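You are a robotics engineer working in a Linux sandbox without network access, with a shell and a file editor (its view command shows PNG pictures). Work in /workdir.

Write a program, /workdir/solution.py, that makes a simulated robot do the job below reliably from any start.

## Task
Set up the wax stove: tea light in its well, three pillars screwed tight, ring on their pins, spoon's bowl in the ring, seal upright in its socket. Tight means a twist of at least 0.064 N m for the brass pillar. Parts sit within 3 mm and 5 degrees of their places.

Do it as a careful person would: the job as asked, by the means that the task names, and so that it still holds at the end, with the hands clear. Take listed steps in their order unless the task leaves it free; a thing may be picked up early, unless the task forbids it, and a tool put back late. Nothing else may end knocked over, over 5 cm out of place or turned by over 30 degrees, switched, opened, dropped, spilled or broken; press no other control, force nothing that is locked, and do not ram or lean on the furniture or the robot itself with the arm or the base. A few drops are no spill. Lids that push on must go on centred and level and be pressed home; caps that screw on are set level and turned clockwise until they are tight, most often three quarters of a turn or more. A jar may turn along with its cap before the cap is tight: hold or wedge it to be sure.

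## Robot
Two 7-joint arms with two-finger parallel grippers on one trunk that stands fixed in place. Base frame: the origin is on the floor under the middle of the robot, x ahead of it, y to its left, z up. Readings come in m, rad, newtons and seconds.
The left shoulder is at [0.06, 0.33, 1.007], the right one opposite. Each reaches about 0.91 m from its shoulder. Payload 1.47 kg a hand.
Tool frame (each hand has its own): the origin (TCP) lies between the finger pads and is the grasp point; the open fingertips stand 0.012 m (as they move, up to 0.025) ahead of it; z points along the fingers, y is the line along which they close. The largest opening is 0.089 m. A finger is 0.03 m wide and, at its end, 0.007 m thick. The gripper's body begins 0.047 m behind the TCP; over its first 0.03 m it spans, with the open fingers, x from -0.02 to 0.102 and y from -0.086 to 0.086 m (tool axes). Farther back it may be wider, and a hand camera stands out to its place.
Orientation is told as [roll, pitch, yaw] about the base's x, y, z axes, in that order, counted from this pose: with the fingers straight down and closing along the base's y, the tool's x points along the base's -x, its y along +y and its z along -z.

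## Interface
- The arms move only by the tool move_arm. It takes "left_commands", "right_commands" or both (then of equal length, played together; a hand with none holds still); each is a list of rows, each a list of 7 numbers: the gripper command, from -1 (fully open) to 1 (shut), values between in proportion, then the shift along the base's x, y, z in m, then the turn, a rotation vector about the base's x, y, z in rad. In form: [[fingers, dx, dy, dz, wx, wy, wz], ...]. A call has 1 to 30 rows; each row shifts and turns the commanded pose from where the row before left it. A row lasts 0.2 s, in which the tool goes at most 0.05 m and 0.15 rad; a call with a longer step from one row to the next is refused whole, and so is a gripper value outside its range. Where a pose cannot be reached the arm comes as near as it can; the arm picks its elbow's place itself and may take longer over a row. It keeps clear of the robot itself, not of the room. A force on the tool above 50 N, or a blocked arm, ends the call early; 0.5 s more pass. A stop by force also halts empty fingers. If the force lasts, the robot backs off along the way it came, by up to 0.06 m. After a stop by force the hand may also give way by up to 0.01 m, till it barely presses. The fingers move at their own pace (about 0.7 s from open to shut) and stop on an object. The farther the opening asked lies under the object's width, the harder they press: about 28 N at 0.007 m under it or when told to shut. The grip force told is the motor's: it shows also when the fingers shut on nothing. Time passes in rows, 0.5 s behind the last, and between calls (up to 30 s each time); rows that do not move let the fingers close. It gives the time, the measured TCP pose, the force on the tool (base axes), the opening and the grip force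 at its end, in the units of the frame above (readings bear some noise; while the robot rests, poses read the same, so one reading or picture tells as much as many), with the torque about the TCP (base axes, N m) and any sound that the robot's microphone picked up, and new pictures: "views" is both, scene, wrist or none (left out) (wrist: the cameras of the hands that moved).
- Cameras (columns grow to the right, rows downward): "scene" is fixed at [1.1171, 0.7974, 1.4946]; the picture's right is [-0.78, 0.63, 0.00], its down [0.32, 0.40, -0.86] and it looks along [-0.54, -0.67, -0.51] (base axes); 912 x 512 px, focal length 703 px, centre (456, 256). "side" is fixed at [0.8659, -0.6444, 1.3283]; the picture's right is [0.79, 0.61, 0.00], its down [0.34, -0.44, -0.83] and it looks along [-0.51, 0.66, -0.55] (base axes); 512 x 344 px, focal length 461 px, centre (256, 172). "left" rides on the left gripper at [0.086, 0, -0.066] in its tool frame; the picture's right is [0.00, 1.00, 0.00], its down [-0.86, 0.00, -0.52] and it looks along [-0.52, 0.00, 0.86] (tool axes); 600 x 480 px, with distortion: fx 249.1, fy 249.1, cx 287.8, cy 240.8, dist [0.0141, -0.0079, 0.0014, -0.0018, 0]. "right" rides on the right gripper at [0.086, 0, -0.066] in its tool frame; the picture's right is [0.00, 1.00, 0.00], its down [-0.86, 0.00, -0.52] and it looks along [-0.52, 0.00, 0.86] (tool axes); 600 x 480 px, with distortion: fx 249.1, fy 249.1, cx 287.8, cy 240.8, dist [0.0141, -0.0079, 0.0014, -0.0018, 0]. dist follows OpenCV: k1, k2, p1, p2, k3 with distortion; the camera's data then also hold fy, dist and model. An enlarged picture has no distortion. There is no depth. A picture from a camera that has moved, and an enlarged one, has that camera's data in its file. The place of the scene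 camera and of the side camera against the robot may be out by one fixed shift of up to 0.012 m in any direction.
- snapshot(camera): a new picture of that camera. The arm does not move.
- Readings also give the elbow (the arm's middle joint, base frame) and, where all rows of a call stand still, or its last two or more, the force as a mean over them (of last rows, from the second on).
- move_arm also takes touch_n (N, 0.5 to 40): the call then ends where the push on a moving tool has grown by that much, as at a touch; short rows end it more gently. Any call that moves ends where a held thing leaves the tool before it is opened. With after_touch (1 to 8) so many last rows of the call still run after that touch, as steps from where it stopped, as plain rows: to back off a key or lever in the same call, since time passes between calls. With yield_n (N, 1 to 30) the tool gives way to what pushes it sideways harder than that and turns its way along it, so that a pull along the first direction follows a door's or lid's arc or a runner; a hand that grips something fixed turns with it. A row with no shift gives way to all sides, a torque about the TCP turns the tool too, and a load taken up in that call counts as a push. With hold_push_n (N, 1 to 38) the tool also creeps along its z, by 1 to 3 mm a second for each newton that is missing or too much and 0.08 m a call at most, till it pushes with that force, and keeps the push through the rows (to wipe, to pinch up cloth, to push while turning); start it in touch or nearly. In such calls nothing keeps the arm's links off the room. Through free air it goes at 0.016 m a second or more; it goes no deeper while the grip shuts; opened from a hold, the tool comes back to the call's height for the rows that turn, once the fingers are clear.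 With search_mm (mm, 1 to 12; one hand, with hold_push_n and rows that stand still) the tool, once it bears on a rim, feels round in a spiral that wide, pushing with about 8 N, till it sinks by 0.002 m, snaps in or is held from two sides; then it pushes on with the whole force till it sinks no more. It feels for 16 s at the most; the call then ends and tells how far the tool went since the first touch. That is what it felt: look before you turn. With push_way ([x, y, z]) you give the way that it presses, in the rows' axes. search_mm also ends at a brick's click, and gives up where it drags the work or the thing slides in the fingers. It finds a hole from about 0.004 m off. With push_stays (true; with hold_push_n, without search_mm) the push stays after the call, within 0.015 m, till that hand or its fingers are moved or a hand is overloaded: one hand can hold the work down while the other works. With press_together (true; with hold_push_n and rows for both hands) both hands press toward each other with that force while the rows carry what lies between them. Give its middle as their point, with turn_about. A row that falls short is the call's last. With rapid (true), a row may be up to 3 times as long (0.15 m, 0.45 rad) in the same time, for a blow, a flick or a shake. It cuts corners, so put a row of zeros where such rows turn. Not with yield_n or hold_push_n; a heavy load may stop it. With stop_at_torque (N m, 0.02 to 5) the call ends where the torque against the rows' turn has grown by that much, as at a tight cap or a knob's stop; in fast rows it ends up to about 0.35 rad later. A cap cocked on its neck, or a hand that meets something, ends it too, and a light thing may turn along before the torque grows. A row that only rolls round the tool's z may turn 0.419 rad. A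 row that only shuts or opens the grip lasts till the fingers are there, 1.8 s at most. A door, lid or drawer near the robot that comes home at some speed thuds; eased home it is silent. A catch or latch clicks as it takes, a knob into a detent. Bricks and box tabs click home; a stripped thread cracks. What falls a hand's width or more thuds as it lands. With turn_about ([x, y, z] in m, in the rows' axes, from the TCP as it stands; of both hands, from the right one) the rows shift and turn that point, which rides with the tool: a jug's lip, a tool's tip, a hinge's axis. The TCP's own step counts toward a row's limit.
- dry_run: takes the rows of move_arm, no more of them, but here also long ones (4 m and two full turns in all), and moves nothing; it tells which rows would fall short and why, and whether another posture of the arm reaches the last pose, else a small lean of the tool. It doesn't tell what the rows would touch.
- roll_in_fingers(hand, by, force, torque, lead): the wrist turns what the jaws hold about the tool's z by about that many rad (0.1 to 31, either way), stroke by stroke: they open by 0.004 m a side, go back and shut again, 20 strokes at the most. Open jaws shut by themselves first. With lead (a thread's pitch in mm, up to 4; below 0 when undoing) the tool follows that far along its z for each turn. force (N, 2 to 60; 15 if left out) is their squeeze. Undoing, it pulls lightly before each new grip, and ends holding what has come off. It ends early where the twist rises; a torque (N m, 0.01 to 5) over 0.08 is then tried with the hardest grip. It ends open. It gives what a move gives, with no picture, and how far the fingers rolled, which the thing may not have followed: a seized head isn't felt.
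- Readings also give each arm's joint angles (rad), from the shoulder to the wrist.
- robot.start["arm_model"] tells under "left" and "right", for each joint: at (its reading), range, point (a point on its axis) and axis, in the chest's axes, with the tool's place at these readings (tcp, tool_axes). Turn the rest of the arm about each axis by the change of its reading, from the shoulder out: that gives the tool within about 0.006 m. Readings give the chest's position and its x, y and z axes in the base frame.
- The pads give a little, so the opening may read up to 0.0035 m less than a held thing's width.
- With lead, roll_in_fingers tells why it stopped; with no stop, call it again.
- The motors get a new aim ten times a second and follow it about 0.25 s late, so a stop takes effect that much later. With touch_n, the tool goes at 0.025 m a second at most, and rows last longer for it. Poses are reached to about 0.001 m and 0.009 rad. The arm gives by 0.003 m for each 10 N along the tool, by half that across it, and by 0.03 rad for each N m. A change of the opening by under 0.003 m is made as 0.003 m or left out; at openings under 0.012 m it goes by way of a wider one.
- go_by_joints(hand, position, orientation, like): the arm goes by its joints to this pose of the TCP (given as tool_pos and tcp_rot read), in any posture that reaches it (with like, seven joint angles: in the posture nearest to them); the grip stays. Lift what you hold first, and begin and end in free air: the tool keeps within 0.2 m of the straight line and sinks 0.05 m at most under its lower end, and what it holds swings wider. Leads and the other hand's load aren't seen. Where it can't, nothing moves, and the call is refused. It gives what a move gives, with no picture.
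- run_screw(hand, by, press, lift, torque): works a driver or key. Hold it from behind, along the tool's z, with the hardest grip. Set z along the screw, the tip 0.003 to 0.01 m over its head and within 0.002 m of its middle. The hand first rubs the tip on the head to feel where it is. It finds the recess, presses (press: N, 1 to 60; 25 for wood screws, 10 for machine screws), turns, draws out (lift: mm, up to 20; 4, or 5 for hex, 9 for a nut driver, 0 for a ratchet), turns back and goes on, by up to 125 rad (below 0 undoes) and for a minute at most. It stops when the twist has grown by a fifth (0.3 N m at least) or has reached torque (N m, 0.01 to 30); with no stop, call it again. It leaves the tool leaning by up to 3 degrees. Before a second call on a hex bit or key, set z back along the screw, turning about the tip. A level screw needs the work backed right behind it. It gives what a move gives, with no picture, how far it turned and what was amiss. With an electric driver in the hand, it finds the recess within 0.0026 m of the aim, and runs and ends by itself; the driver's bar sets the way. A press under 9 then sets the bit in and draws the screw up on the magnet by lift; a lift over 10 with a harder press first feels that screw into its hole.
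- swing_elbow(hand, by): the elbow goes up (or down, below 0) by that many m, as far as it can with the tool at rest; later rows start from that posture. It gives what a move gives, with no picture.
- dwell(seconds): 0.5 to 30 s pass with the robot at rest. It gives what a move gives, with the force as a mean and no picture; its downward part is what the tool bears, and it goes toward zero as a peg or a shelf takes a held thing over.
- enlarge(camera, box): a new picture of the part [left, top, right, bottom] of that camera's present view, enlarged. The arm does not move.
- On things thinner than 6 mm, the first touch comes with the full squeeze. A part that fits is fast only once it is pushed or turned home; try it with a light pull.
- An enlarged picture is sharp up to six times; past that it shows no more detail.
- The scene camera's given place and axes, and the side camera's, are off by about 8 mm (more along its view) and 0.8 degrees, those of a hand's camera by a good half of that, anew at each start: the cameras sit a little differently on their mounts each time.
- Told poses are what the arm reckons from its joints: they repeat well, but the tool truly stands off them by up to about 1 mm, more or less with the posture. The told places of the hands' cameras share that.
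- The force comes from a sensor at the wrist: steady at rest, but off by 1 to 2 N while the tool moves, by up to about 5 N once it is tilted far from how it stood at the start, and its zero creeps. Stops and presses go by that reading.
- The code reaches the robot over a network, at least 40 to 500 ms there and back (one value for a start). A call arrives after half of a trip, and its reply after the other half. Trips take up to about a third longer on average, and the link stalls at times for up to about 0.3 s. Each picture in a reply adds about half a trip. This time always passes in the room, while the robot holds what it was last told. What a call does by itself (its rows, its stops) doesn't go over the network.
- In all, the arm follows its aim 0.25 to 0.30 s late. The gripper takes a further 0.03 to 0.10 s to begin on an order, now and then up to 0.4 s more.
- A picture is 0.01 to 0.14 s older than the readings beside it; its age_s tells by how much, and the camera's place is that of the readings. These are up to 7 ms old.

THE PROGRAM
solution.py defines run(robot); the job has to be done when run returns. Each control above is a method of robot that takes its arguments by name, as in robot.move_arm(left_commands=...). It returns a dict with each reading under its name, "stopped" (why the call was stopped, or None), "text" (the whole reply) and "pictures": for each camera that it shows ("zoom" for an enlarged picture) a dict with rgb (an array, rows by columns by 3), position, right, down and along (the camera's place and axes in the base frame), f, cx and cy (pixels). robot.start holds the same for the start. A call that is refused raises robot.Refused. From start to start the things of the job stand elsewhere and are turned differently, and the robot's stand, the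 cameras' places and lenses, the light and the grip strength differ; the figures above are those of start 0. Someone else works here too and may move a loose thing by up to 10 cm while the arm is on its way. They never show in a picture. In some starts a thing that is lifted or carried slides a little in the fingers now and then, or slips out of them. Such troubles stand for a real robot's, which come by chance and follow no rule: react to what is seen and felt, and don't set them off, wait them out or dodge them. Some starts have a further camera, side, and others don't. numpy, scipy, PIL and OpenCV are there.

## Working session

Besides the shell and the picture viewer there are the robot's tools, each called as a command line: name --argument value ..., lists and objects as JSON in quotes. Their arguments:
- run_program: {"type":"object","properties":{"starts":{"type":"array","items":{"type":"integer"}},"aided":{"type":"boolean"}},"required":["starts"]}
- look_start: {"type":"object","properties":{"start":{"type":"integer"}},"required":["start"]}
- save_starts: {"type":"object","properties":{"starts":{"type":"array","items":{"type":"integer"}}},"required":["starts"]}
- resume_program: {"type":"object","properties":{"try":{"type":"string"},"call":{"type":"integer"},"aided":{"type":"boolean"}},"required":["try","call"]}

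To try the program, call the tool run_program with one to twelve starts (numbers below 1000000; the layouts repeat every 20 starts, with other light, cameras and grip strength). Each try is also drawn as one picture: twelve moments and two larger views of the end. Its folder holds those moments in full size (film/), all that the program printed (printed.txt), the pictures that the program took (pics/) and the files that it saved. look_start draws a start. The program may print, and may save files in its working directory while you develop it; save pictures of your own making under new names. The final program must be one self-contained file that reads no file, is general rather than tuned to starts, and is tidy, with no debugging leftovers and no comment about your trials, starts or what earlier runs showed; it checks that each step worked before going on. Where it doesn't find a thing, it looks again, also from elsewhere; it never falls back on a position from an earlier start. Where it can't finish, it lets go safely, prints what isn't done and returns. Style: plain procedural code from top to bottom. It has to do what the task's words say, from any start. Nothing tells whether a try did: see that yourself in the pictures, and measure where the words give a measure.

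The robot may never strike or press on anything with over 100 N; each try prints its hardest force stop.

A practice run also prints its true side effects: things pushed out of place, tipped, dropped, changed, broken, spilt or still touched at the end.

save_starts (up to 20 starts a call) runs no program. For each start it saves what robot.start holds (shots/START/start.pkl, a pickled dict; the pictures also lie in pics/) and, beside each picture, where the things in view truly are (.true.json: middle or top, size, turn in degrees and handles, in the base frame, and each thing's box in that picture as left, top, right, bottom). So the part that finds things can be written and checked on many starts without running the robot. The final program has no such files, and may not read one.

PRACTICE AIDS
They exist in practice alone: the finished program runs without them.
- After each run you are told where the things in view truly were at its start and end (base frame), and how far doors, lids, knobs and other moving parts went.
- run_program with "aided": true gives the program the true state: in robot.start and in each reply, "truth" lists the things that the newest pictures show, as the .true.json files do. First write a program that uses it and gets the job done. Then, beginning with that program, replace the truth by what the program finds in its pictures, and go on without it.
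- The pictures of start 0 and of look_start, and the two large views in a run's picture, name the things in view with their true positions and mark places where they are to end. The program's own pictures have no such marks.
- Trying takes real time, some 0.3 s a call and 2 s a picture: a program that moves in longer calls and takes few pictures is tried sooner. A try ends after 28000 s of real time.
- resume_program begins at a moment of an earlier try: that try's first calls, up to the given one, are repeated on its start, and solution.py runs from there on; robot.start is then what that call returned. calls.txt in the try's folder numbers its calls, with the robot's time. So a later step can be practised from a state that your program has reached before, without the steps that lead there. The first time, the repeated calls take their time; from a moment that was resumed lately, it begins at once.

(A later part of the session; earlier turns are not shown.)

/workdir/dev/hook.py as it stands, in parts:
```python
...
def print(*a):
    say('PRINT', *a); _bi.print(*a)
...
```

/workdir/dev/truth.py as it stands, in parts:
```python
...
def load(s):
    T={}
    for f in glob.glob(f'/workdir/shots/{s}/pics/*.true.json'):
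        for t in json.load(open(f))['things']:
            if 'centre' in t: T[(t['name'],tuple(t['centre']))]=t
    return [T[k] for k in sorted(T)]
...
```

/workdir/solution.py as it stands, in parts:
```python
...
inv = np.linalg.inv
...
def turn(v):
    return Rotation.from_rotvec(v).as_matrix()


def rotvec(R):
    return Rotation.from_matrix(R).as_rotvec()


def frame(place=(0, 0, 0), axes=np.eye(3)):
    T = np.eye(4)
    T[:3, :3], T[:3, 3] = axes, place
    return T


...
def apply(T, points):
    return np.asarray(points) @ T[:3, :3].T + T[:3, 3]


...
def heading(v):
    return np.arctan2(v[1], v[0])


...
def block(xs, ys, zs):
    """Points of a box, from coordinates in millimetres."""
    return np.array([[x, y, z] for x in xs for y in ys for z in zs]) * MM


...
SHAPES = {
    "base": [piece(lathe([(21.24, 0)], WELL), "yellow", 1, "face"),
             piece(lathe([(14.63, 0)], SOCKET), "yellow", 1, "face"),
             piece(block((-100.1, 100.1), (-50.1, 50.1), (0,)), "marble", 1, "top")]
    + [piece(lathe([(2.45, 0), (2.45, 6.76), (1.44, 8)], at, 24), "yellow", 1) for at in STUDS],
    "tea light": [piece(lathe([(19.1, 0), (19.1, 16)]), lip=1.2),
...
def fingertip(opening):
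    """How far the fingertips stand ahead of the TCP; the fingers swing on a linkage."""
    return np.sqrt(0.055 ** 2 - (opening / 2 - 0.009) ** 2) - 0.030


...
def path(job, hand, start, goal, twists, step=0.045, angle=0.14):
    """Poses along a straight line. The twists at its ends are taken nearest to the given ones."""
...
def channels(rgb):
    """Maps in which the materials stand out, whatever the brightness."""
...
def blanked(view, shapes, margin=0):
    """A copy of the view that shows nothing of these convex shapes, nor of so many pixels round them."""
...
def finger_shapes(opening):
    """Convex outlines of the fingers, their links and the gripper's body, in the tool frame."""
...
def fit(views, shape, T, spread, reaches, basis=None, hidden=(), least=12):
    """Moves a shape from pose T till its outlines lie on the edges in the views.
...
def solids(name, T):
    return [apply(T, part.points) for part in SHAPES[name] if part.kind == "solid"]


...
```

View /tmp/m249b.png

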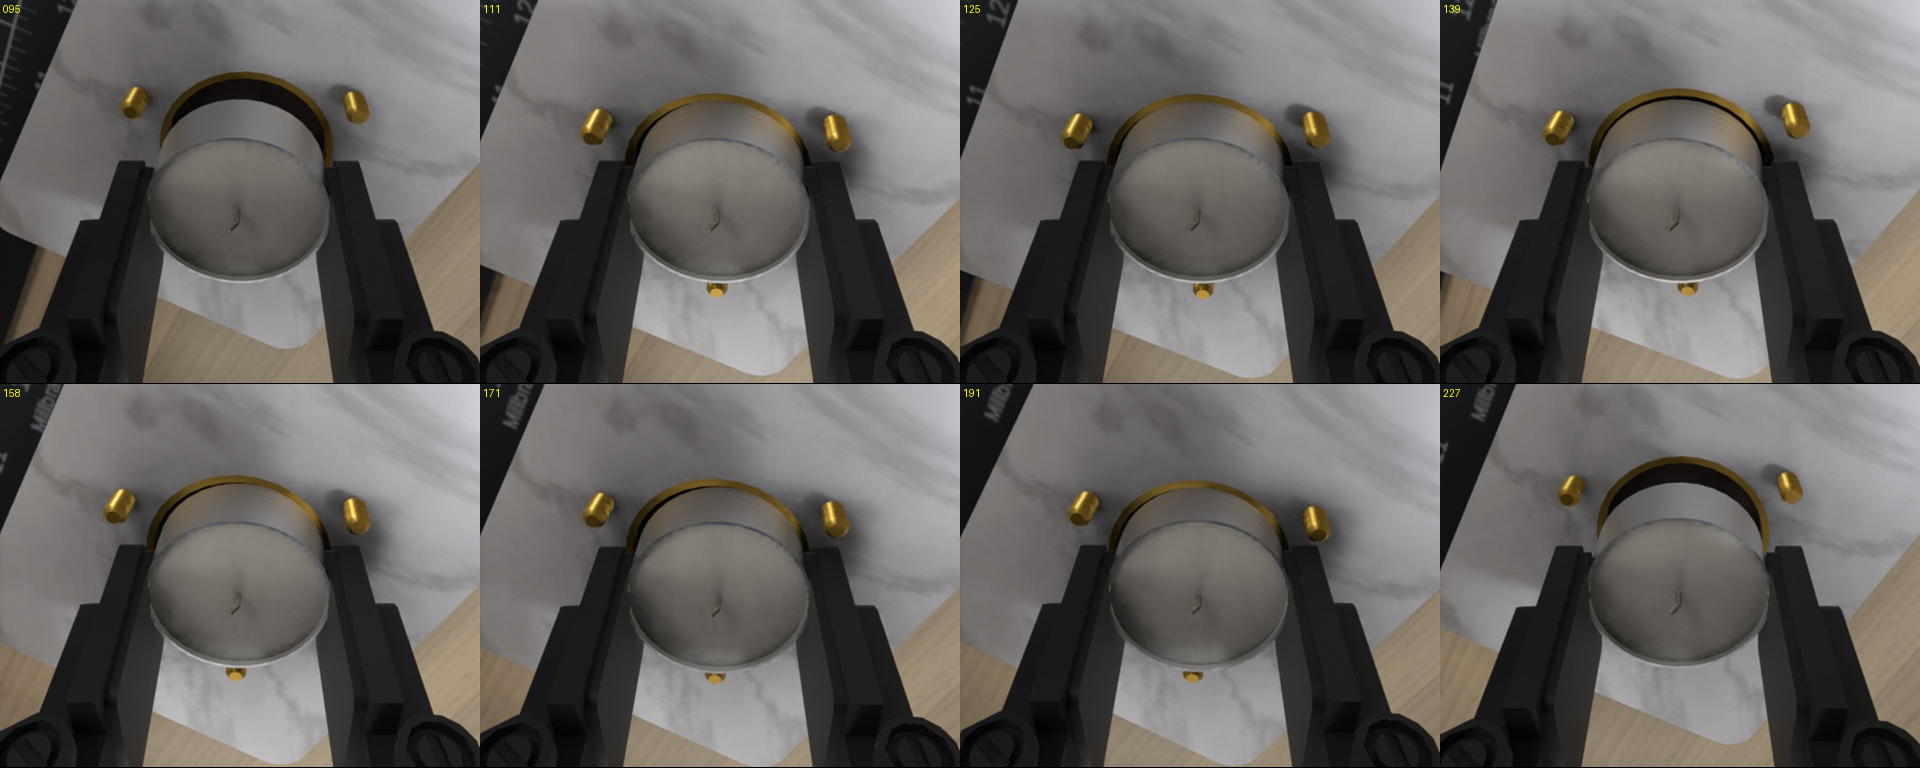

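```bash
cd /workdir && sed -n 508,720p solution.py; sed -n 1276,1298p solution.py; sed -n 1463,1587p solution.py; cat runs/036_start249/pics/111_zoom.json
```

```text
def channels(rgb):
    """Maps in which the materials stand out, whatever the brightness."""
    smooth = cv2.GaussianBlur(rgb.astype(np.float32), (0, 0), 0.9)
    red, green, blue = np.moveaxis(smooth, 2, 0)
    r, g, b = np.log(red + 8), np.log(green + 8), np.log(blue + 8)
    light = (r + g + b) / 3
    marble = (1.5 * blue - 0.5 * red) / (np.percentile(green, 90) + 1)
    edge = cv2.morphologyEx(light, cv2.MORPH_GRADIENT, np.ones((5, 5)))
    return {"colour": smooth, "yellow": g - b, "red": r - g, "light": light, "brown": r - g - 0.3 * light,
            "marble": marble, "edge": edge, "wax": marble - edge}


def look(job, hand, point, radius):
    """An enlarged picture of a ball round the point, from where the hand is."""
    settle(job)
    lens = job.lens[hand]
    height, width = lens["rgb"].shape[:2]
    x, y, z = apply(inv(tool(job, hand) @ LENS @ job.mount[hand]), point)
    z = max(z, 0.03)
    half = np.array([width, height]) * np.clip(lens["f"] * radius / z / height, 1 / 12, 0.5)
    middle = np.clip(np.array([x, y]) / z * lens["f"] + [lens["cx"], lens["cy"]],
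                     half, [width, height] - half)
    box = [int(round(v)) for v in (*(middle - half), *(middle + half))]
    picture = call(job, "enlarge", camera=hand, box=box)["pictures"]["zoom"]
    axes = np.array([picture["right"], picture["down"], picture["along"]]).T
    wrist = frame(job.now[hand + "_tool_pos"], turn(rotvec(axes)) @ LENS[:3, :3].T)
    view = SimpleNamespace(wrist=wrist, pose=wrist @ LENS @ job.mount[hand], f=picture["f"],
                           centre=np.array([picture["cx"], picture["cy"]]) - 0.5,
                           maps=channels(picture["rgb"]))
    return blanked(view, [apply(wrist, points) for points in finger_shapes(gap(job, hand))])


def blanked(view, shapes, margin=0):
    """A copy of the view that shows nothing of these convex shapes, nor of so many pixels round them."""
    maps = {channel: image.copy() for channel, image in view.maps.items()}
    for points, image in product(shapes, maps.values()):
        corners = hull(view, points)[1].round().astype(np.int32)
        cv2.fillConvexPoly(image, corners, [np.nan] * 3)
        cv2.polylines(image, [corners], True, [np.nan] * 3, 1 + 2 * margin)
    return SimpleNamespace(**{**vars(view), "maps": maps})


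def finger_shapes(opening):
    """Convex outlines of the fingers, their links and the gripper's body, in the tool frame."""
    half, tip = opening / 2 / MM, fingertip(opening) / MM
    shapes = [block((-30, 30), (-60, 60), (-47, -80))]
    for side in (-1, 1):
        shapes.append(np.vstack([
            block((-15, 15), (side * half, side * (half + 7)), (tip,)),
            block((-15, 15), (side * half, side * (half + 12)), (tip - 38,))]))
        shapes.append(np.vstack([
            block((-19, 19), (side * (half + 3), side * (half + 24)), (tip - 36, tip - 60)),
            block((-19, 19), (side * 10, side * 48), (-60,))]))
    return shapes


def project(view, points):
    seen = (points - view.pose[:3, 3]) @ view.pose[:3, :3]
    return seen[..., :2] / np.maximum(seen[..., 2:], MM) * view.f + view.centre


def sample(image, pixels):
    """The image's values at rows of pixels; not a number where it shows nothing."""
    pixels = np.clip(pixels, -9, 9999).astype(np.float32)
    return np.vstack([cv2.remap(image, pixels[first:first + 30000], None, cv2.INTER_LINEAR,
                                borderValue=[np.nan] * 3) for first in range(0, len(pixels), 30000)])


def hull(view, points):
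    """The corners of a convex shape's outline: their indices, and their pixels."""
    pixels = project(view, points)
    corners = cv2.convexHull(pixels.astype(np.float32), returnPoints=False)[:, 0]
    return corners, pixels[corners]


def covered(view, points, pixels, margin):
    corners = hull(view, points)[1]
    outward = unit((np.roll(corners, -1, 0) - corners)[:, ::-1] * [1, -1])
    return (pixels @ outward.T - (corners * outward).sum(1) < margin).all(1)


def outline(view, points):
    """Evenly spread points on a convex shape's outline, and its outward normals in the picture."""
    corners, pixels = hull(view, points)
    sides = np.roll(pixels, -1, 0) - pixels
    ends = np.r_[0, np.cumsum(norm(sides, axis=1) + 1e-6)]
    count = int(np.clip(ends[-1] / 5, 12, 100))
    marks = (np.arange(count) + 0.5) * ends[-1] / count
    side = np.searchsorted(ends, marks) - 1
    share = ((marks - ends[side]) / np.diff(ends)[side])[:, None]
    spots = points[corners[side]] * (1 - share) + points[np.roll(corners, -1)[side]] * share
    return spots, unit(sides[side][:, ::-1] * [1, -1])


def visible_outlines(view, shape, T, hidden):
    """For each piece of a shape at pose T, the points of its outline that the view can show."""
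    eye = view.pose[:3, 3]
    placed = [apply(T, part.points) for part in shape]
    for part, points in zip(shape, placed):
        spots, normals = outline(view, points)
        pixels = project(view, spots)
        keep = np.ones(len(spots), bool)
        if part.kind == "solid":
            for other, other_points in zip(shape, placed):
                if other is not part and other.kind == "solid":
                    keep &= ~covered(view, other_points, pixels + normals, 0.5)
        else:
            keep &= unit(eye - spots) @ T[:3, 2] * (-1 if part.kind == "sole" else 1) > 0.15
        if part.kind == "bore":
            keep &= ((spots - points.mean(0)) * (eye - spots)).sum(1) > 0
        if part.kind == "top":
            share = apply(inv(T), spots)[:, :2] / part.points.max(0)[:2]
            beyond = share * apply(inv(T), eye)[:2] / part.points.max(0)[:2]
            keep &= ((abs(share) > 0.999) & (beyond < 1)).any(1) & (abs(share).min(1) < 0.8)
        for other_points in hidden:
            keep &= ~covered(view, other_points, pixels, 2.0) | (spots[:, 2] > other_points[:, 2].max() - 2 * MM)
        if keep.any():
            yield part, spots[keep], normals[keep]


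def pixel_size(view, spots):
    return max(np.median(apply(inv(view.pose), spots)[:, 2]), 0.03) / view.f


def edge_profiles(view, part, spots, normals, steps):
    """Across an outline: how fast the colour changes, and how much that is like the piece's edge."""
    across = project(view, spots)[:, None] + normals[:, None] * steps[:, None]
    along = (normals[:, ::-1] * [1, -1])[:, None]
    colour = np.mean([sample(view.maps["colour"], across + s * along) for s in (-2, 0, 2)], 0)
    change = norm(colour[:, 3:-1] - colour[:, 1:-3], axis=2)
    strength = change / (norm(colour[:, 2:-2], axis=2) + 40) / LEAST_CHANGE
    if part.channel:
        values = part.sign * sample(view.maps[part.channel], across)
        strength = np.minimum(strength, (values[:, :-4] - values[:, 4:]) / LEAST_FALL[part.channel])
    return change, strength


def find_edges(view, part, spots, normals, reach):
    """Searches across an outline for the piece's edge: its offsets, where found, where in view."""
    size = pixel_size(view, spots)
    half = int((reach + part.lip) / size) + 2
    steps = np.arange(-half - 3, half + 4.0)
    change, strength = edge_profiles(view, part, spots, normals, steps)
    shown = np.isfinite(strength[:, half - 1:half + 4]).all(1)
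    before, at, after = change[:, :-2], change[:, 1:-1], change[:, 2:]
    peaks = (at >= before) & (at > after) & (strength[:, 1:-1] > 1)
    strength = np.where(peaks, strength[:, 1:-1], 0)
    for step in range(2, int(part.lip / size) + 1):
        strength[:, :-step] *= ~peaks[:, step:]
    merit = strength / (strength + 1.5) * (1 - 0.6 * (steps[3:-3] / half) ** 2)
    best = np.arange(len(spots)), merit.argmax(1)
    bend = np.minimum(before[best] - 2 * at[best] + after[best], -1e-9)
    offset = steps[3:-3][best[1]] + 0.5 * (before[best] - after[best]) / bend
    return offset * size, shown & (merit[best] > 0), shown


def fit(views, shape, T, spread, reaches, basis=None, hidden=(), least=12):
    """Moves a shape from pose T till its outlines lie on the edges in the views.

    spread is how far it may plausibly shift and turn along the axes of basis (its own
    frame if none is given); each outline may also seem a little too wide or too narrow.
    Gives the pose and the share of the outlines that is matched. That share is not a
    number, and so neither high nor low, where less than least points of them are in view.
    """
    basis = T if basis is None else basis
    local, x, matched = inv(basis) @ T, np.zeros(6), 0.0
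    for reach in np.array(reaches) * MM:
        slopes, offsets, blurs, total = [], [], [], 0
        for view in views:
            for part, spots, normals in visible_outlines(view, shape, T, list(hidden)):
                offset, found, shown = find_edges(view, part, spots, normals, reach)
                seen = apply(inv(view.pose), spots)
                push = np.c_[normals, -(normals * seen[:, :2] / seen[:, 2:]).sum(1)]
                push = push @ view.pose[:3, :3].T @ basis[:3, :3]
                arm = apply(inv(basis), spots) - x[:3]
                slopes.append(np.c_[push, np.cross(arm, push)][found])
                offsets.append(offset[found])
                blurs.append(np.hypot(0.35 * MM, pixel_size(view, spots)))
                total += shown.sum()
        counts = list(map(len, offsets))
        if total < least:
            return basis @ local, np.nan
        if sum(counts) < 8:
            return T, 0.0
        J = np.c_[np.vstack(slopes), np.repeat(np.eye(len(counts)), counts, 0)]
        r, blur, step = np.concatenate(offsets), np.repeat(blurs, counts), np.zeros(J.shape[1])
        prior = np.r_[spread, 0.6 * np.array(blurs)] ** -2.0
        pull = prior * np.r_[x, np.zeros(len(counts))]
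        for share in (1, 0.5, 0.3, 0.2, 0.2):
            softness = np.maximum(share * reach, 0.4 * blur)
            weight = 0.3 / (1 + ((r - J @ step) / softness) ** 2) / np.maximum(blur, 0.5 * reach) ** 2
            step = np.linalg.solve((J.T * weight) @ J + np.diag(prior), (J.T * weight) @ r - pull)
        x = np.r_[x[:3] + step[:3], rotvec(turn(step[3:6]) @ turn(x[3:]))]
        T = basis @ nudge(x) @ local
        matched = (abs(r - J[:, :6] @ step[:6]) < np.maximum(blur, 0.4 * reach)).sum() / total
    return T, matched


# ---------------------------------------------------------------- finding things

COUNT = {"base": 1, "tray": 2, "tea light": 1, "pillar": 3, "ring": 1, "spoon": 1, "seal": 1}
ZONES = np.array([(0.55, 0.0), (0.55, 0.25), (0.53, -0.24), (0.5, 0.48), (0.5, -0.48),
                  (0.72, 0.16), (0.72, -0.16)])
SIGHT = {"tea light": 0.035, "pillar": 0.04, "ring": 0.055, "spoon": 0.08, "seal": 0.055}
HINTED, SEEN, SURE = 0.2, 0.42, 0.75
JOLTS = [s * v for v in np.diag([0.004] * 3 + [0.14] * 2 + [0.07])[::-1] for s in (1, -1)]
END_FOR_END = frame(PILLAR_HEIGHT * Z, turn(np.pi * X))
TOP_FOR_BOTTOM = frame(16 * MM * Z, turn(np.pi * X))
MATCHED = 0.5




def fit_load(view, grip):
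    """The pose of a held part: about as it was taken, or else as little slid as the view allows."""
    across = view.wrist[:3, 1]
    level = unit(np.cross(Z, across))
    basis = frame(apply(view.wrist, grip.point), np.c_[level, across, np.cross(level, across)])
    spread = [0.0004, 0.0005, 0.004, 0.15 if grip.name == "spoon" else 0.01,
              0.02 if grip.name == "tea light" else 0.2, 0.1 if grip.name in FLAT else 0.01]
    angles = [a * Y for a in (0, -0.15, 0.15, -0.3, 0.3, -0.5, 0.5)]
    if grip.name in FLAT:
        angles += [a * Z for a in (-0.1, 0.1, -0.2, 0.2)]
    before, best = inv(basis) @ view.wrist @ grip.taken, (0.3, view.wrist @ grip.held)
    for angle, shift in product(sorted(angles, key=norm), (0, 3, 6, 9, 12, 15, 18, -3, -6)):
        if best[0] < 0.9 - norm(angle):
            guess = basis @ nudge(np.r_[shift * MM * Z, angle]) @ before
            T, matched = fit([view], SHAPES[grip.name], guess, spread, FINE, basis)
            slide = inv(basis) @ T @ inv(before)
            rating = matched - norm(rotvec(slide[:3, :3])) - 5 * norm(slide[:3, 3])
            if matched > 0.55 and rating > best[0]:
                best = rating, T
    return best[1]



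def carry_to(job, name, views, poses, places, legs=4):
    """Takes one of the parts at these poses and lowers it into a place; gives the hand and the seat.

    A part that cannot go there in one grip is set down on the way. A tea light stays
    as it is put, so it is taken again at once, for so many legs at the most.
    """
    chosen = plan(job, name, poses, places)
    direct = chosen is not None
    if not direct and name not in FLAT:
        chosen = plan(job, name, poses, RESTS) or plan_to_turn(job, name, poses[0])
    if chosen is None or job.setbacks % 3 == 2 and chosen[1].cost > 10:
        job.felt.clear()
        if not standing(name, poses[0]):
            drag_clear(job, name, poses[0], views)
        raise Setback(f"no good way was found to take the {name} as it lay")
    hand, grip, seat = chosen
    pick_up(job, hand, grip, views)
    entry, rest = (ENTRY[name], THREAD if name == "pillar" else grip.drop) if direct else (0, 0)
    for _ in range(2):
        seat = carry_over(job, hand, seat)
        if lower_into(job, hand, seat, entry, rest):
            if direct:
                return hand, seat
            let_go(job, hand)
            if name == "tea light" and legs > 1:
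                return carry_to(job, name, *find(job, name), places, legs - 1)
            raise Setback(f"the {name} was set down on the way, to be taken anew")
    raise Setback(f"the {name} did not go down into its place")


def bring(job, name, places):
    """One go at taking a loose part to one of the places on the base, and making it fast."""
    views, poses = find(job, name)
    within = (4.5 if name == "pillar" else 2) * MM
    there = [(T, P) for T, P in product(poses, places) if sits_in(T, job.base @ P, within)]
    if there:
        T, seat = there[0]
        hand, seat = nearer_hand(T[:3, 3]), seat @ spin(heading((inv(job.base) @ T)[:3, 0]))
        job.loose[name].sort(key=lambda U: U is not T)
    else:
        hand, seat = carry_to(job, name, views, poses, places)
        let_go(job, hand)
    if name == "pillar":
        now, wanted = tool(job, hand), screw_pose(job, hand, seat)
        if norm(now[:3, 3] - wanted[:3, 3]) > 2.5 * MM or angle_between(now[:3, 2], wanted[:3, 2]) > 0.035:
            hand = reach_for_screwing(job, seat)
        screw_tight(job, hand)
    job.loose[name].pop(0)
    job.done.append((name, seat))
    job.checked = False


def free_hands(job):
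    """Sets down what the hands hold, and lifts them clear."""
    for hand in sorted(SIDE, key=lambda h: h in job.parked):
        try:
            if job.load[hand]:
                put_back(job, hand)
            rise(job, hand)
        except Setback as setback:
            print("Setback:", setback)


STEPS = [("tea light", [frame(WELL - WELL_DEPTH * Z)]),
         ("pillar", [frame(at) for at in STUDS]),
         ("ring", [frame(WELL + PILLAR_HEIGHT * Z)]),
         ("spoon", [frame(WELL + (PILLAR_HEIGHT + RING_HEIGHT) * Z)]),
         ("seal", [frame(SOCKET - SOCKET_DEPTH * Z)])]


def steps_left(job):
    """The parts that are not all in their places, in order, each with its free places."""
    free = [(name, [P for P in places if all(norm(T[:3, 3] - P[:3, 3]) > MM for _, T in job.done)])
            for name, places in STEPS]
    return [(name, places) for name, places in free if places]


def assemble(job):
    """Does the steps in their order, checks the stove after each, and begins one again after a setback."""
    most_done = 0
    while job.setbacks < 10:
        try:
            free_hands(job)
            if not job.checked:
                inspect(job)
            if not steps_left(job):
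                return
            if len(job.done) > most_done:
                most_done, job.setbacks = len(job.done), 0
            bring(job, *steps_left(job)[0])
        except Setback as setback:
            print("Setback:", setback)
            job.setbacks += 1
            if not still_loose(job, "ring"):
                job.checked = False  # what only rests on the pins is easily knocked off
    raise Unfinished("one step failed too often")


def new_job(robot):
    """What is known as the work goes on."""
    start = robot.start
    chest = np.array(start["chest position"])
    return SimpleNamespace(
        robot=robot, now=start, settled=False, lens=start["pictures"], parked=set(), setbacks=0,
        shoulder={h: chest + start["arm_model"][h]["point"][0] for h in SIDE},
        grip={h: -1.0 for h in SIDE}, load={h: None for h in SIDE}, mount={h: np.eye(4) for h in SIDE},
        table=0.76,  # a first guess at its height, till the base has been measured
        base=None, fixed=[], felt=[], loose={name: [] for name, _ in STEPS}, done=[], checked=True)


def run(robot):
    job = new_job(robot)
    try:
        get_bearings(job)
        assemble(job)
        for hand in sorted(SIDE, key=lambda h: h in job.parked):
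            park(job, hand)
        print("The wax stove is set up.")
    except (Unfinished, Setback, robot.Refused) as trouble:
        print(f"Stopped: {trouble}. Not done:", ", ".join(name for name, _ in steps_left(job)))
        free_hands(job)


{"position": [0.6388, -0.0499, 0.8814], "right": [-0.9064, -0.4146, -0.0807], "down": [-0.4039, 0.7948, 0.453], "along": [-0.1238, 0.4433, -0.8878], "f": 647.6, "cx": 310.3, "cy": 111.3, "age_s": 0.1}
```

```bash
cd /workdir && cat > /tmp/an249.py <<'EOF'
import json,sys,numpy as np
sys.path.insert(0,'/workdir')
import solution as S
from PIL import Image
from types import SimpleNamespace as NS
def view(n):
    d=json.load(open(f'/workdir/runs/036_start249/pics/{n}_zoom.json'))
    rgb=np.array(Image.open(f'/workdir/runs/036_start249/pics/{n}_zoom.png').convert('RGB'))
    axes=S.turn(S.rotvec(np.array([d['right'],d['down'],d['along']]).T))
    pose=S.frame(d['position'],axes); wrist=pose@S.inv(S.LENS)
    v=NS(wrist=wrist,pose=pose,f=d['f'],centre=np.array([d['cx'],d['cy']])-.5,maps=S.channels(rgb))
    return S.blanked(v,[S.apply(wrist,p) for p in S.finger_shapes(0.037)])
for n,m in [('095','096'),('111',None),('115','116'),('125',None),('129','130'),('139',None),('149','150'),('158',None),('162','163'),('171',None),('175','176'),('191',None),('227','228')]:
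    v=view(n)
    best=None
    for dz in np.arange(-0.012,0.016,0.003):
        G=v.wrist@S.frame([0.007,0,0.022+dz],S.turn(np.pi*S.X))
        for lean in (0,-0.25,0.25):
            G2=G@S.frame([0,0,0],S.turn(lean*S.Y))
            T,q=S.fit([v],S.SHAPES['tea light'],G2,[.004,.002,.004,.03,.1,.01],(6,4,3,2,1.5,1.2))
            if q==q and (best is None or q>best[0]): best=q,T
    q,T=best
    if m:
        vb=view(m); bb=None
        for x in (0.603,0.612):
            for a in (-87,-91,-95):
                B=S.frame([x,-0.02,0.785],S.turn(np.radians(a)*S.Z))
                B,qb=S.fit([vb],S.SHAPES['base'],B,[.008,.008,.004,.03,.03,.06],(8,6,4,3,2,1.5,1.2),hidden=S.solids('tea light',T),least=25)
                if qb==qb and (bb is None or qb>bb[0]): bb=qb,B
        qb,B=bb
    else:
        B,qb=S.fit([v],S.SHAPES['base'],B,[.003,.003,.0003,.001,.001,.03],(5,4,3,2,1.5,1.2),hidden=S.solids('tea light',T),least=10)
    rel=S.inv(B)@T; w=S.inv(B)@v.wrist
    tips=S.apply(w,S.block((-15,15),(-25,25),[S.fingertip(0.037)/S.MM]))
    print(n,'q %.2f %.2f'%(q,qb),'tea over floor',np.round((rel[:3,3]-S.WELL+[0,0,.005])*1e3,1),'tilt %.1f'%np.degrees(np.arccos(rel[2,2])),'tips over slab %.1f'%(tips[:,2].min()*1e3),
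          'base',np.round(B[:3,3]*1e3,1),'btilt %.1f'%np.degrees(np.arccos(B[2,2])),'yaw %.1f'%np.degrees(S.heading(B[:3,0])),'held',np.round((S.inv(v.wrist)@T)[:3,3]*1e3,1), 'wtilt %.1f'%np.degrees(np.arccos(-w[2,2])))
EOF
python3 /tmp/an249.py; rm -rf /workdir/__pycache__
```

```text
095 q 0.81 0.99 tea over floor [-1.7  0.1 11.5] tilt 2.4 tips over slab 7.6 base [615.1 -23.  786.1] btilt 1.6 yaw -95.3 held [ 6.4 -1.9 28.4] wtilt 5.4
111 q 0.82 0.96 tea over floor [2.  0.4 4.4] tilt 3.0 tips over slab -2.7 base [614.7 -22.9 786. ] btilt 1.6 yaw -95.1 held [10.2 -1.7 25.1] wtilt 4.8
115 q 0.90 0.99 tea over floor [ 3.9  1.6 16.2] tilt 13.8 tips over slab 8.2 base [613.5 -22.4 786. ] btilt 1.6 yaw -94.5 held [12.  -1.6 24.2] wtilt 4.6
125 q 0.88 0.96 tea over floor [2.6 1.1 5. ] tilt 3.9 tips over slab -2.8 base [613.1 -22.3 785.9] btilt 1.6 yaw -94.3 held [10.8 -1.8 24.7] wtilt 5.2
129 q 0.87 0.97 tea over floor [ 0.5 -0.7 12.5] tilt 2.0 tips over slab 9.6 base [613.  -21.9 785.7] btilt 1.9 yaw -94.3 held [ 6.3 -1.9 28.7] wtilt 4.3
139 q 0.88 0.88 tea over floor [-0.5  0.1  3. ] tilt 2.5 tips over slab -2.4 base [610.7 -21.9 785.5] btilt 1.9 yaw -93.6 held [ 8.7 -1.7 26.5] wtilt 4.9
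149 q 0.87 0.97 tea over floor [-1.8 -0.3 12. ] tilt 3.3 tips over slab 7.9 base [610.8 -21.1 784.7] btilt 0.6 yaw -93.0 held [ 6.3 -1.8 28.6] wtilt 6.0
158 q 0.84 0.97 tea over floor [-0.3 -0.3  3.1] tilt 3.3 tips over slab -2.2 base [609.  -22.7 784.7] btilt 0.6 yaw -93.1 held [ 7.2 -2.1 27.6] wtilt 6.2
162 q 0.90 0.99 tea over floor [-2.5 -0.  12.1] tilt 2.6 tips over slab 8.3 base [608.4 -22.5 784.8] btilt 0.6 yaw -92.7 held [ 6.4 -1.8 28.6] wtilt 5.6
171 q 0.79 0.96 tea over floor [1.9 0.1 5. ] tilt 2.8 tips over slab -2.4 base [607.6 -22.1 784.7] btilt 0.6 yaw -92.6 held [ 9.5 -1.7 25.3] wtilt 5.6
175 q 0.95 0.98 tea over floor [-1.5  1.6 12.1] tilt 3.7 tips over slab 6.9 base [606.7 -21.9 784.5] btilt 0.1 yaw -91.8 held [ 6.5 -1.7 27.8] wtilt 6.6
191 q 0.86 0.93 tea over floor [2.7 0.7 5.8] tilt 3.0 tips over slab -2.2 base [606.9 -21.7 784.5] btilt 0.1 yaw -91.9 held [ 9.4 -1.5 25. ] wtilt 6.2
227 q 0.88 0.99 tea over floor [-0.4  0.1 12.6] tilt 1.9 tips over slab 10.6 base [606.8 -21.5 784.5] btilt 0.1 yaw -91.8 held [ 5.1 -1.9 30.7] wtilt 7.5
```

```bash
cd /workdir; ls runs | wc -l; grep -l "tea light did not go down" runs/*/printed.txt; python3 - <<'EOF'
import glob,re,os
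# long move_arm calls (a search spiral that runs out) before the first pillar is screwed
for d in sorted(glob.glob('runs/03[0-9]_*')+glob.glob('runs/02[0-9]_*')):
    f=os.path.join(d,'calls.txt')
    if not os.path.exists(f): continue
    L=[l.split() for l in open(f)]
    n=0; prev=0; seen=False
    for i,l in enumerate(L):
        if len(l)<4: continue
        t=float(l[1])
        if l[3]=='roll_in_fingers': seen=True;break
        if l[3]=='move_arm' and t-prev>15 and i>60 and L[i-1][3]=='dwell' and L[i-2][3]=='move_arm': n+=1
        prev=t
    if n: print(d,n,seen)
print(len(glob.glob('runs/03[0-9]_*')+glob.glob('runs/02[0-9]_*')))
EOF
```

```text
171
runs/009_start24/printed.txt
runs/036_start249/printed.txt
runs/029_start128 1 True
runs/029_start131 1 True
runs/029_start137 1 True
runs/029_start139 1 True
runs/032_start221 1 True
runs/032_start225 1 True
runs/032_start234 1 True
runs/034_start158 1 True
runs/036_start245 1 True
runs/036_start249 6 True
runs/036_start276 1 True
112
```

```bash
cd /workdir && python3 - <<'EOF'
from PIL import Image, ImageDraw
import glob
ds=sorted(glob.glob('runs/036_*'))
im=Image.new('RGB',(4*480,3*384)); im2=Image.new('RGB',(4*480,3*384))
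for i,d in enumerate(ds):
    ps=sorted(glob.glob(d+'/pics/*_zoom.png'),key=lambda p:int(p.split('/')[-1].split('_')[0]))
    p=Image.open(ps[-1]).convert('RGB'); p.thumbnail((480,384)); ImageDraw.Draw(p).text((3,3),d[5:],fill=(255,255,0))
    im.paste(p,((i%4)*480,(i//4)*384))
    # last picture before the first pillar is screwed in
    L=[l.split() for l in open(d+'/calls.txt')]
    k=next(j for j,l in enumerate(L) if l[3]=='roll_in_fingers')
    n=sum(l[3]=='enlarge' for l in L[:k])
    p=Image.open(ps[n]).convert('RGB'); p.thumbnail((480,384)); ImageDraw.Draw(p).text((3,3),d[5:],fill=(255,255,0))
    im2.paste(p,((i%4)*480,(i//4)*384))
im.save('/tmp/end036.png'); im2.save('/tmp/tea036.png')
EOF
for d in runs/035_* runs/036_*; do cmp -s $d/solution.py solution.py || echo "differs $d"; echo "$d: $(tr '\n' '|' < $d/printed.txt)"; done
```

```text
runs/035_start240: The wax stove is set up.|
runs/035_start241: The wax stove is set up.|
runs/035_start243: The wax stove is set up.|
runs/035_start244: The wax stove is set up.|
runs/035_start246: The wax stove is set up.|
runs/035_start247: Setback: the ring left the fingers|The wax stove is set up.|
runs/035_start248: The wax stove is set up.|
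runs/035_start251: The wax stove is set up.|
runs/035_start253: The wax stove is set up.|
runs/035_start255: The wax stove is set up.|
runs/035_start257: The wax stove is set up.|
runs/035_start259: The wax stove is set up.|
runs/036_start242: Setback: the ring left the fingers|The wax stove is set up.|
runs/036_start245: The wax stove is set up.|
runs/036_start249: Setback: the tea light did not go down into its place|The wax stove is set up.|
runs/036_start250: Setback: the tea light is not where it was seen|The wax stove is set up.|
runs/036_start252: The wax stove is set up.|
runs/036_start254: Setback: the tea light left the fingers|The wax stove is set up.|
runs/036_start256: The wax stove is set up.|
runs/036_start258: The wax stove is set up.|
runs/036_start266: The wax stove is set up.|
runs/036_start267: The wax stove is set up.|
runs/036_start276: The wax stove is set up.|
runs/036_start278: The wax stove is set up.|
```

View /tmp/end036.png

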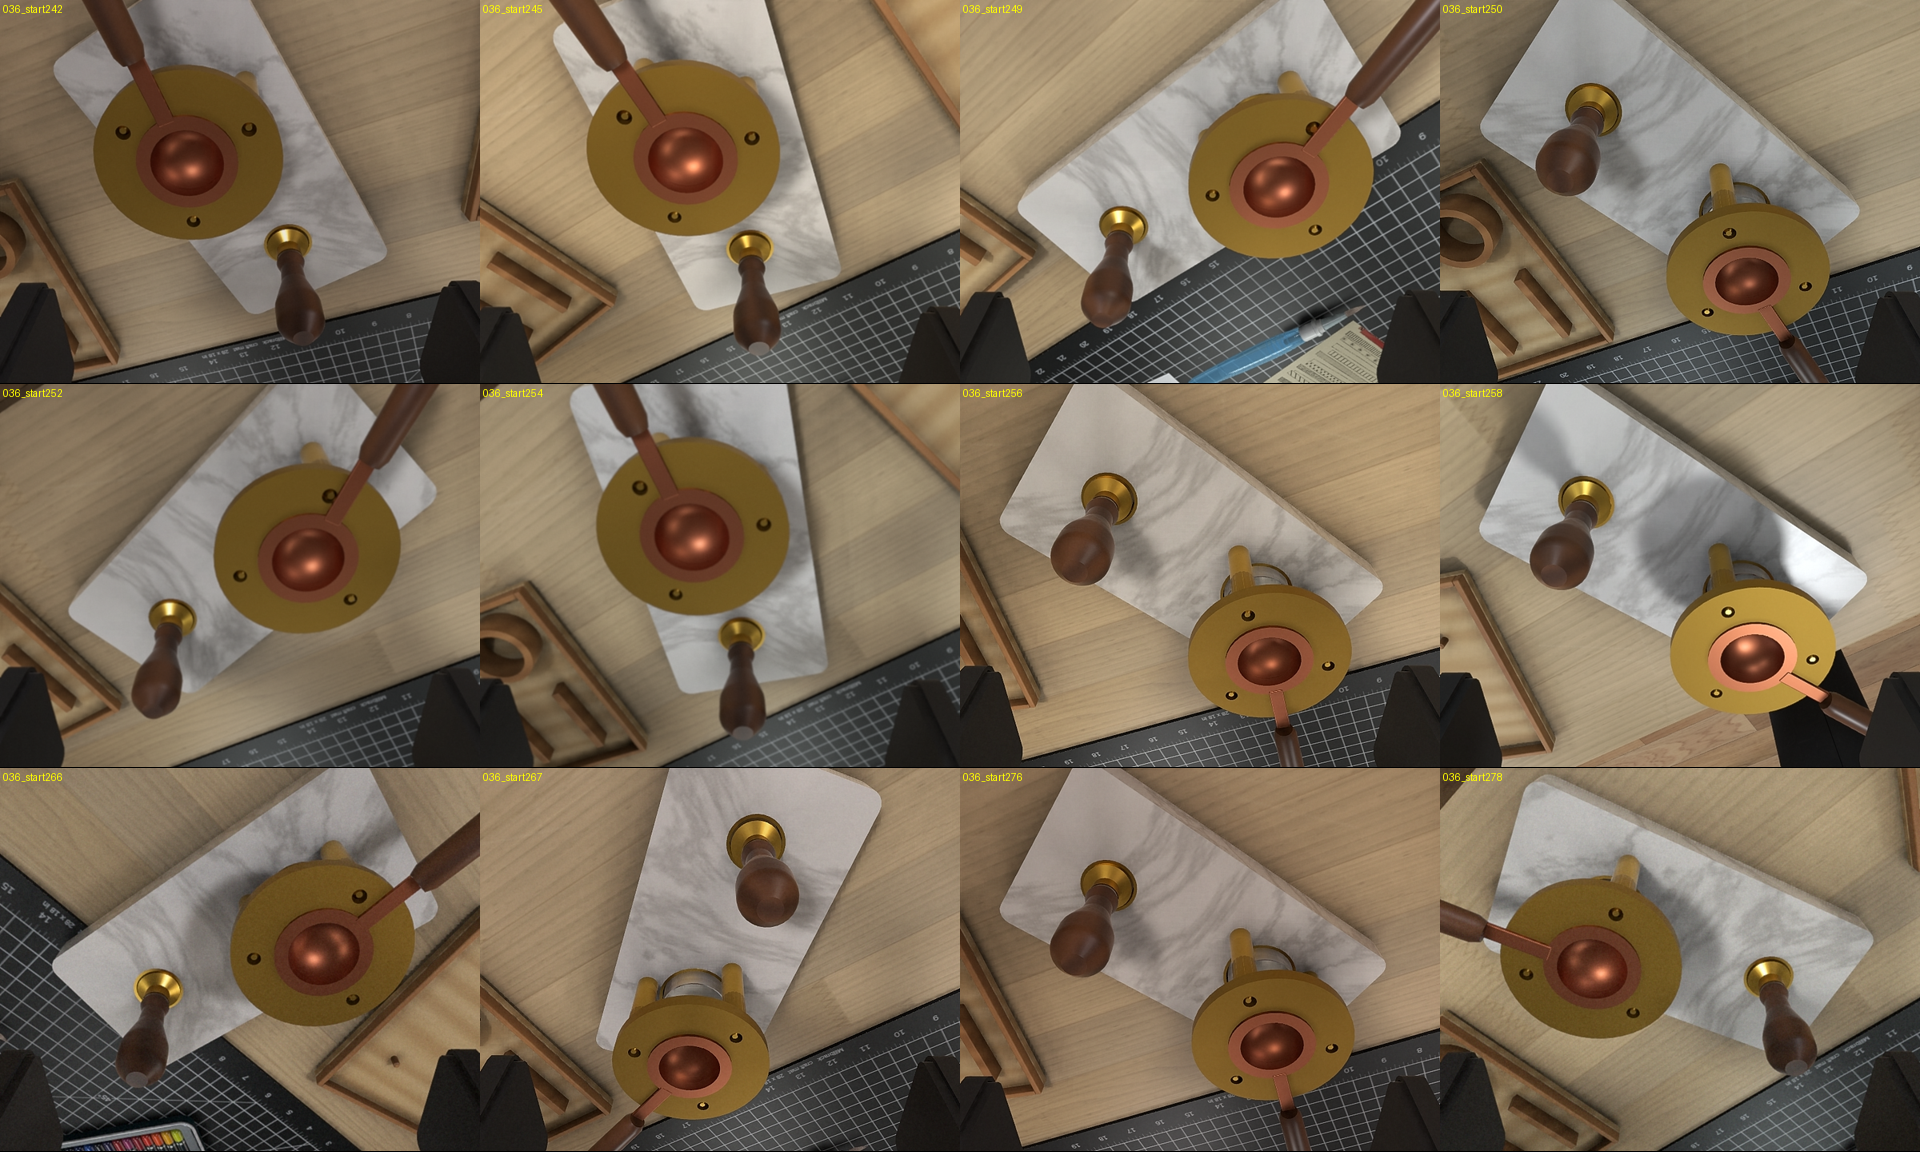

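View /tmp/tea036.png

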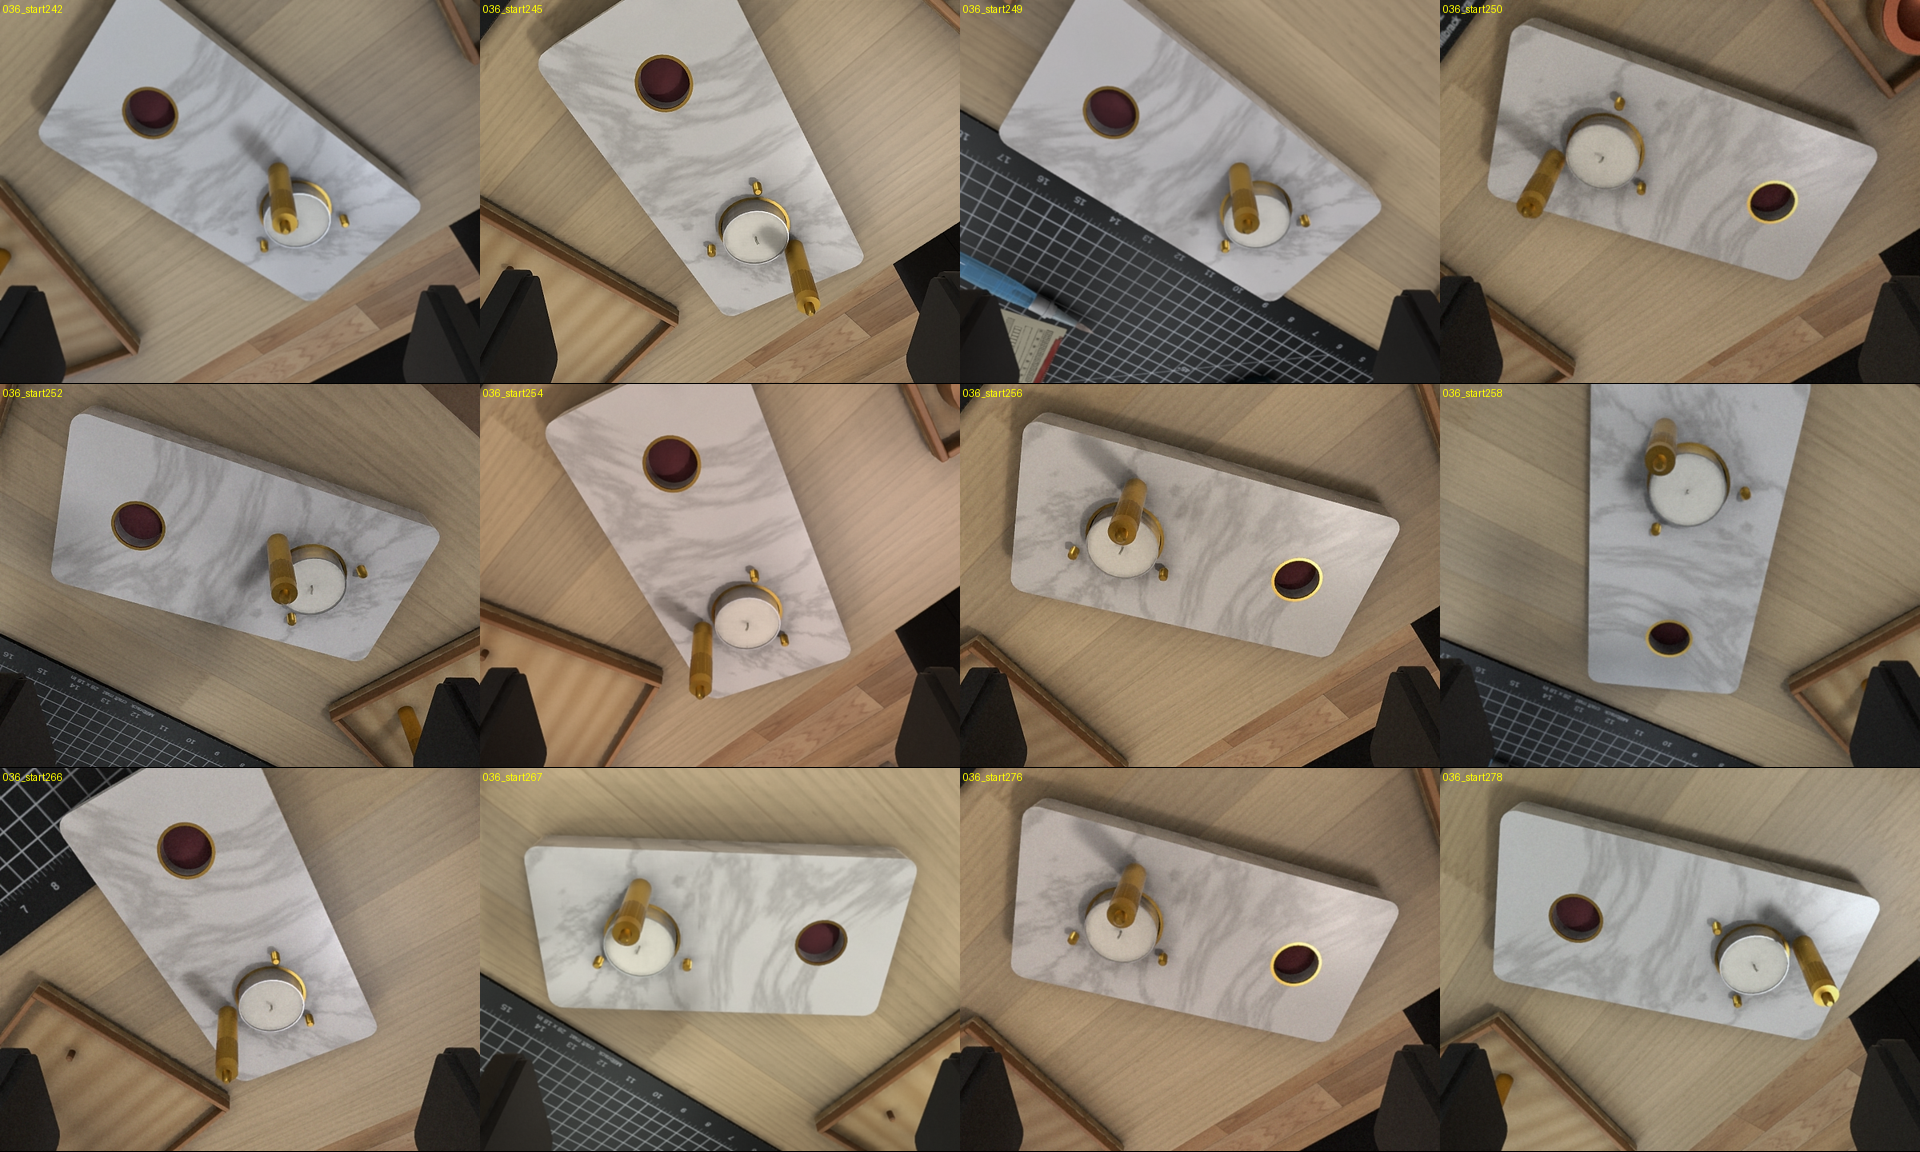

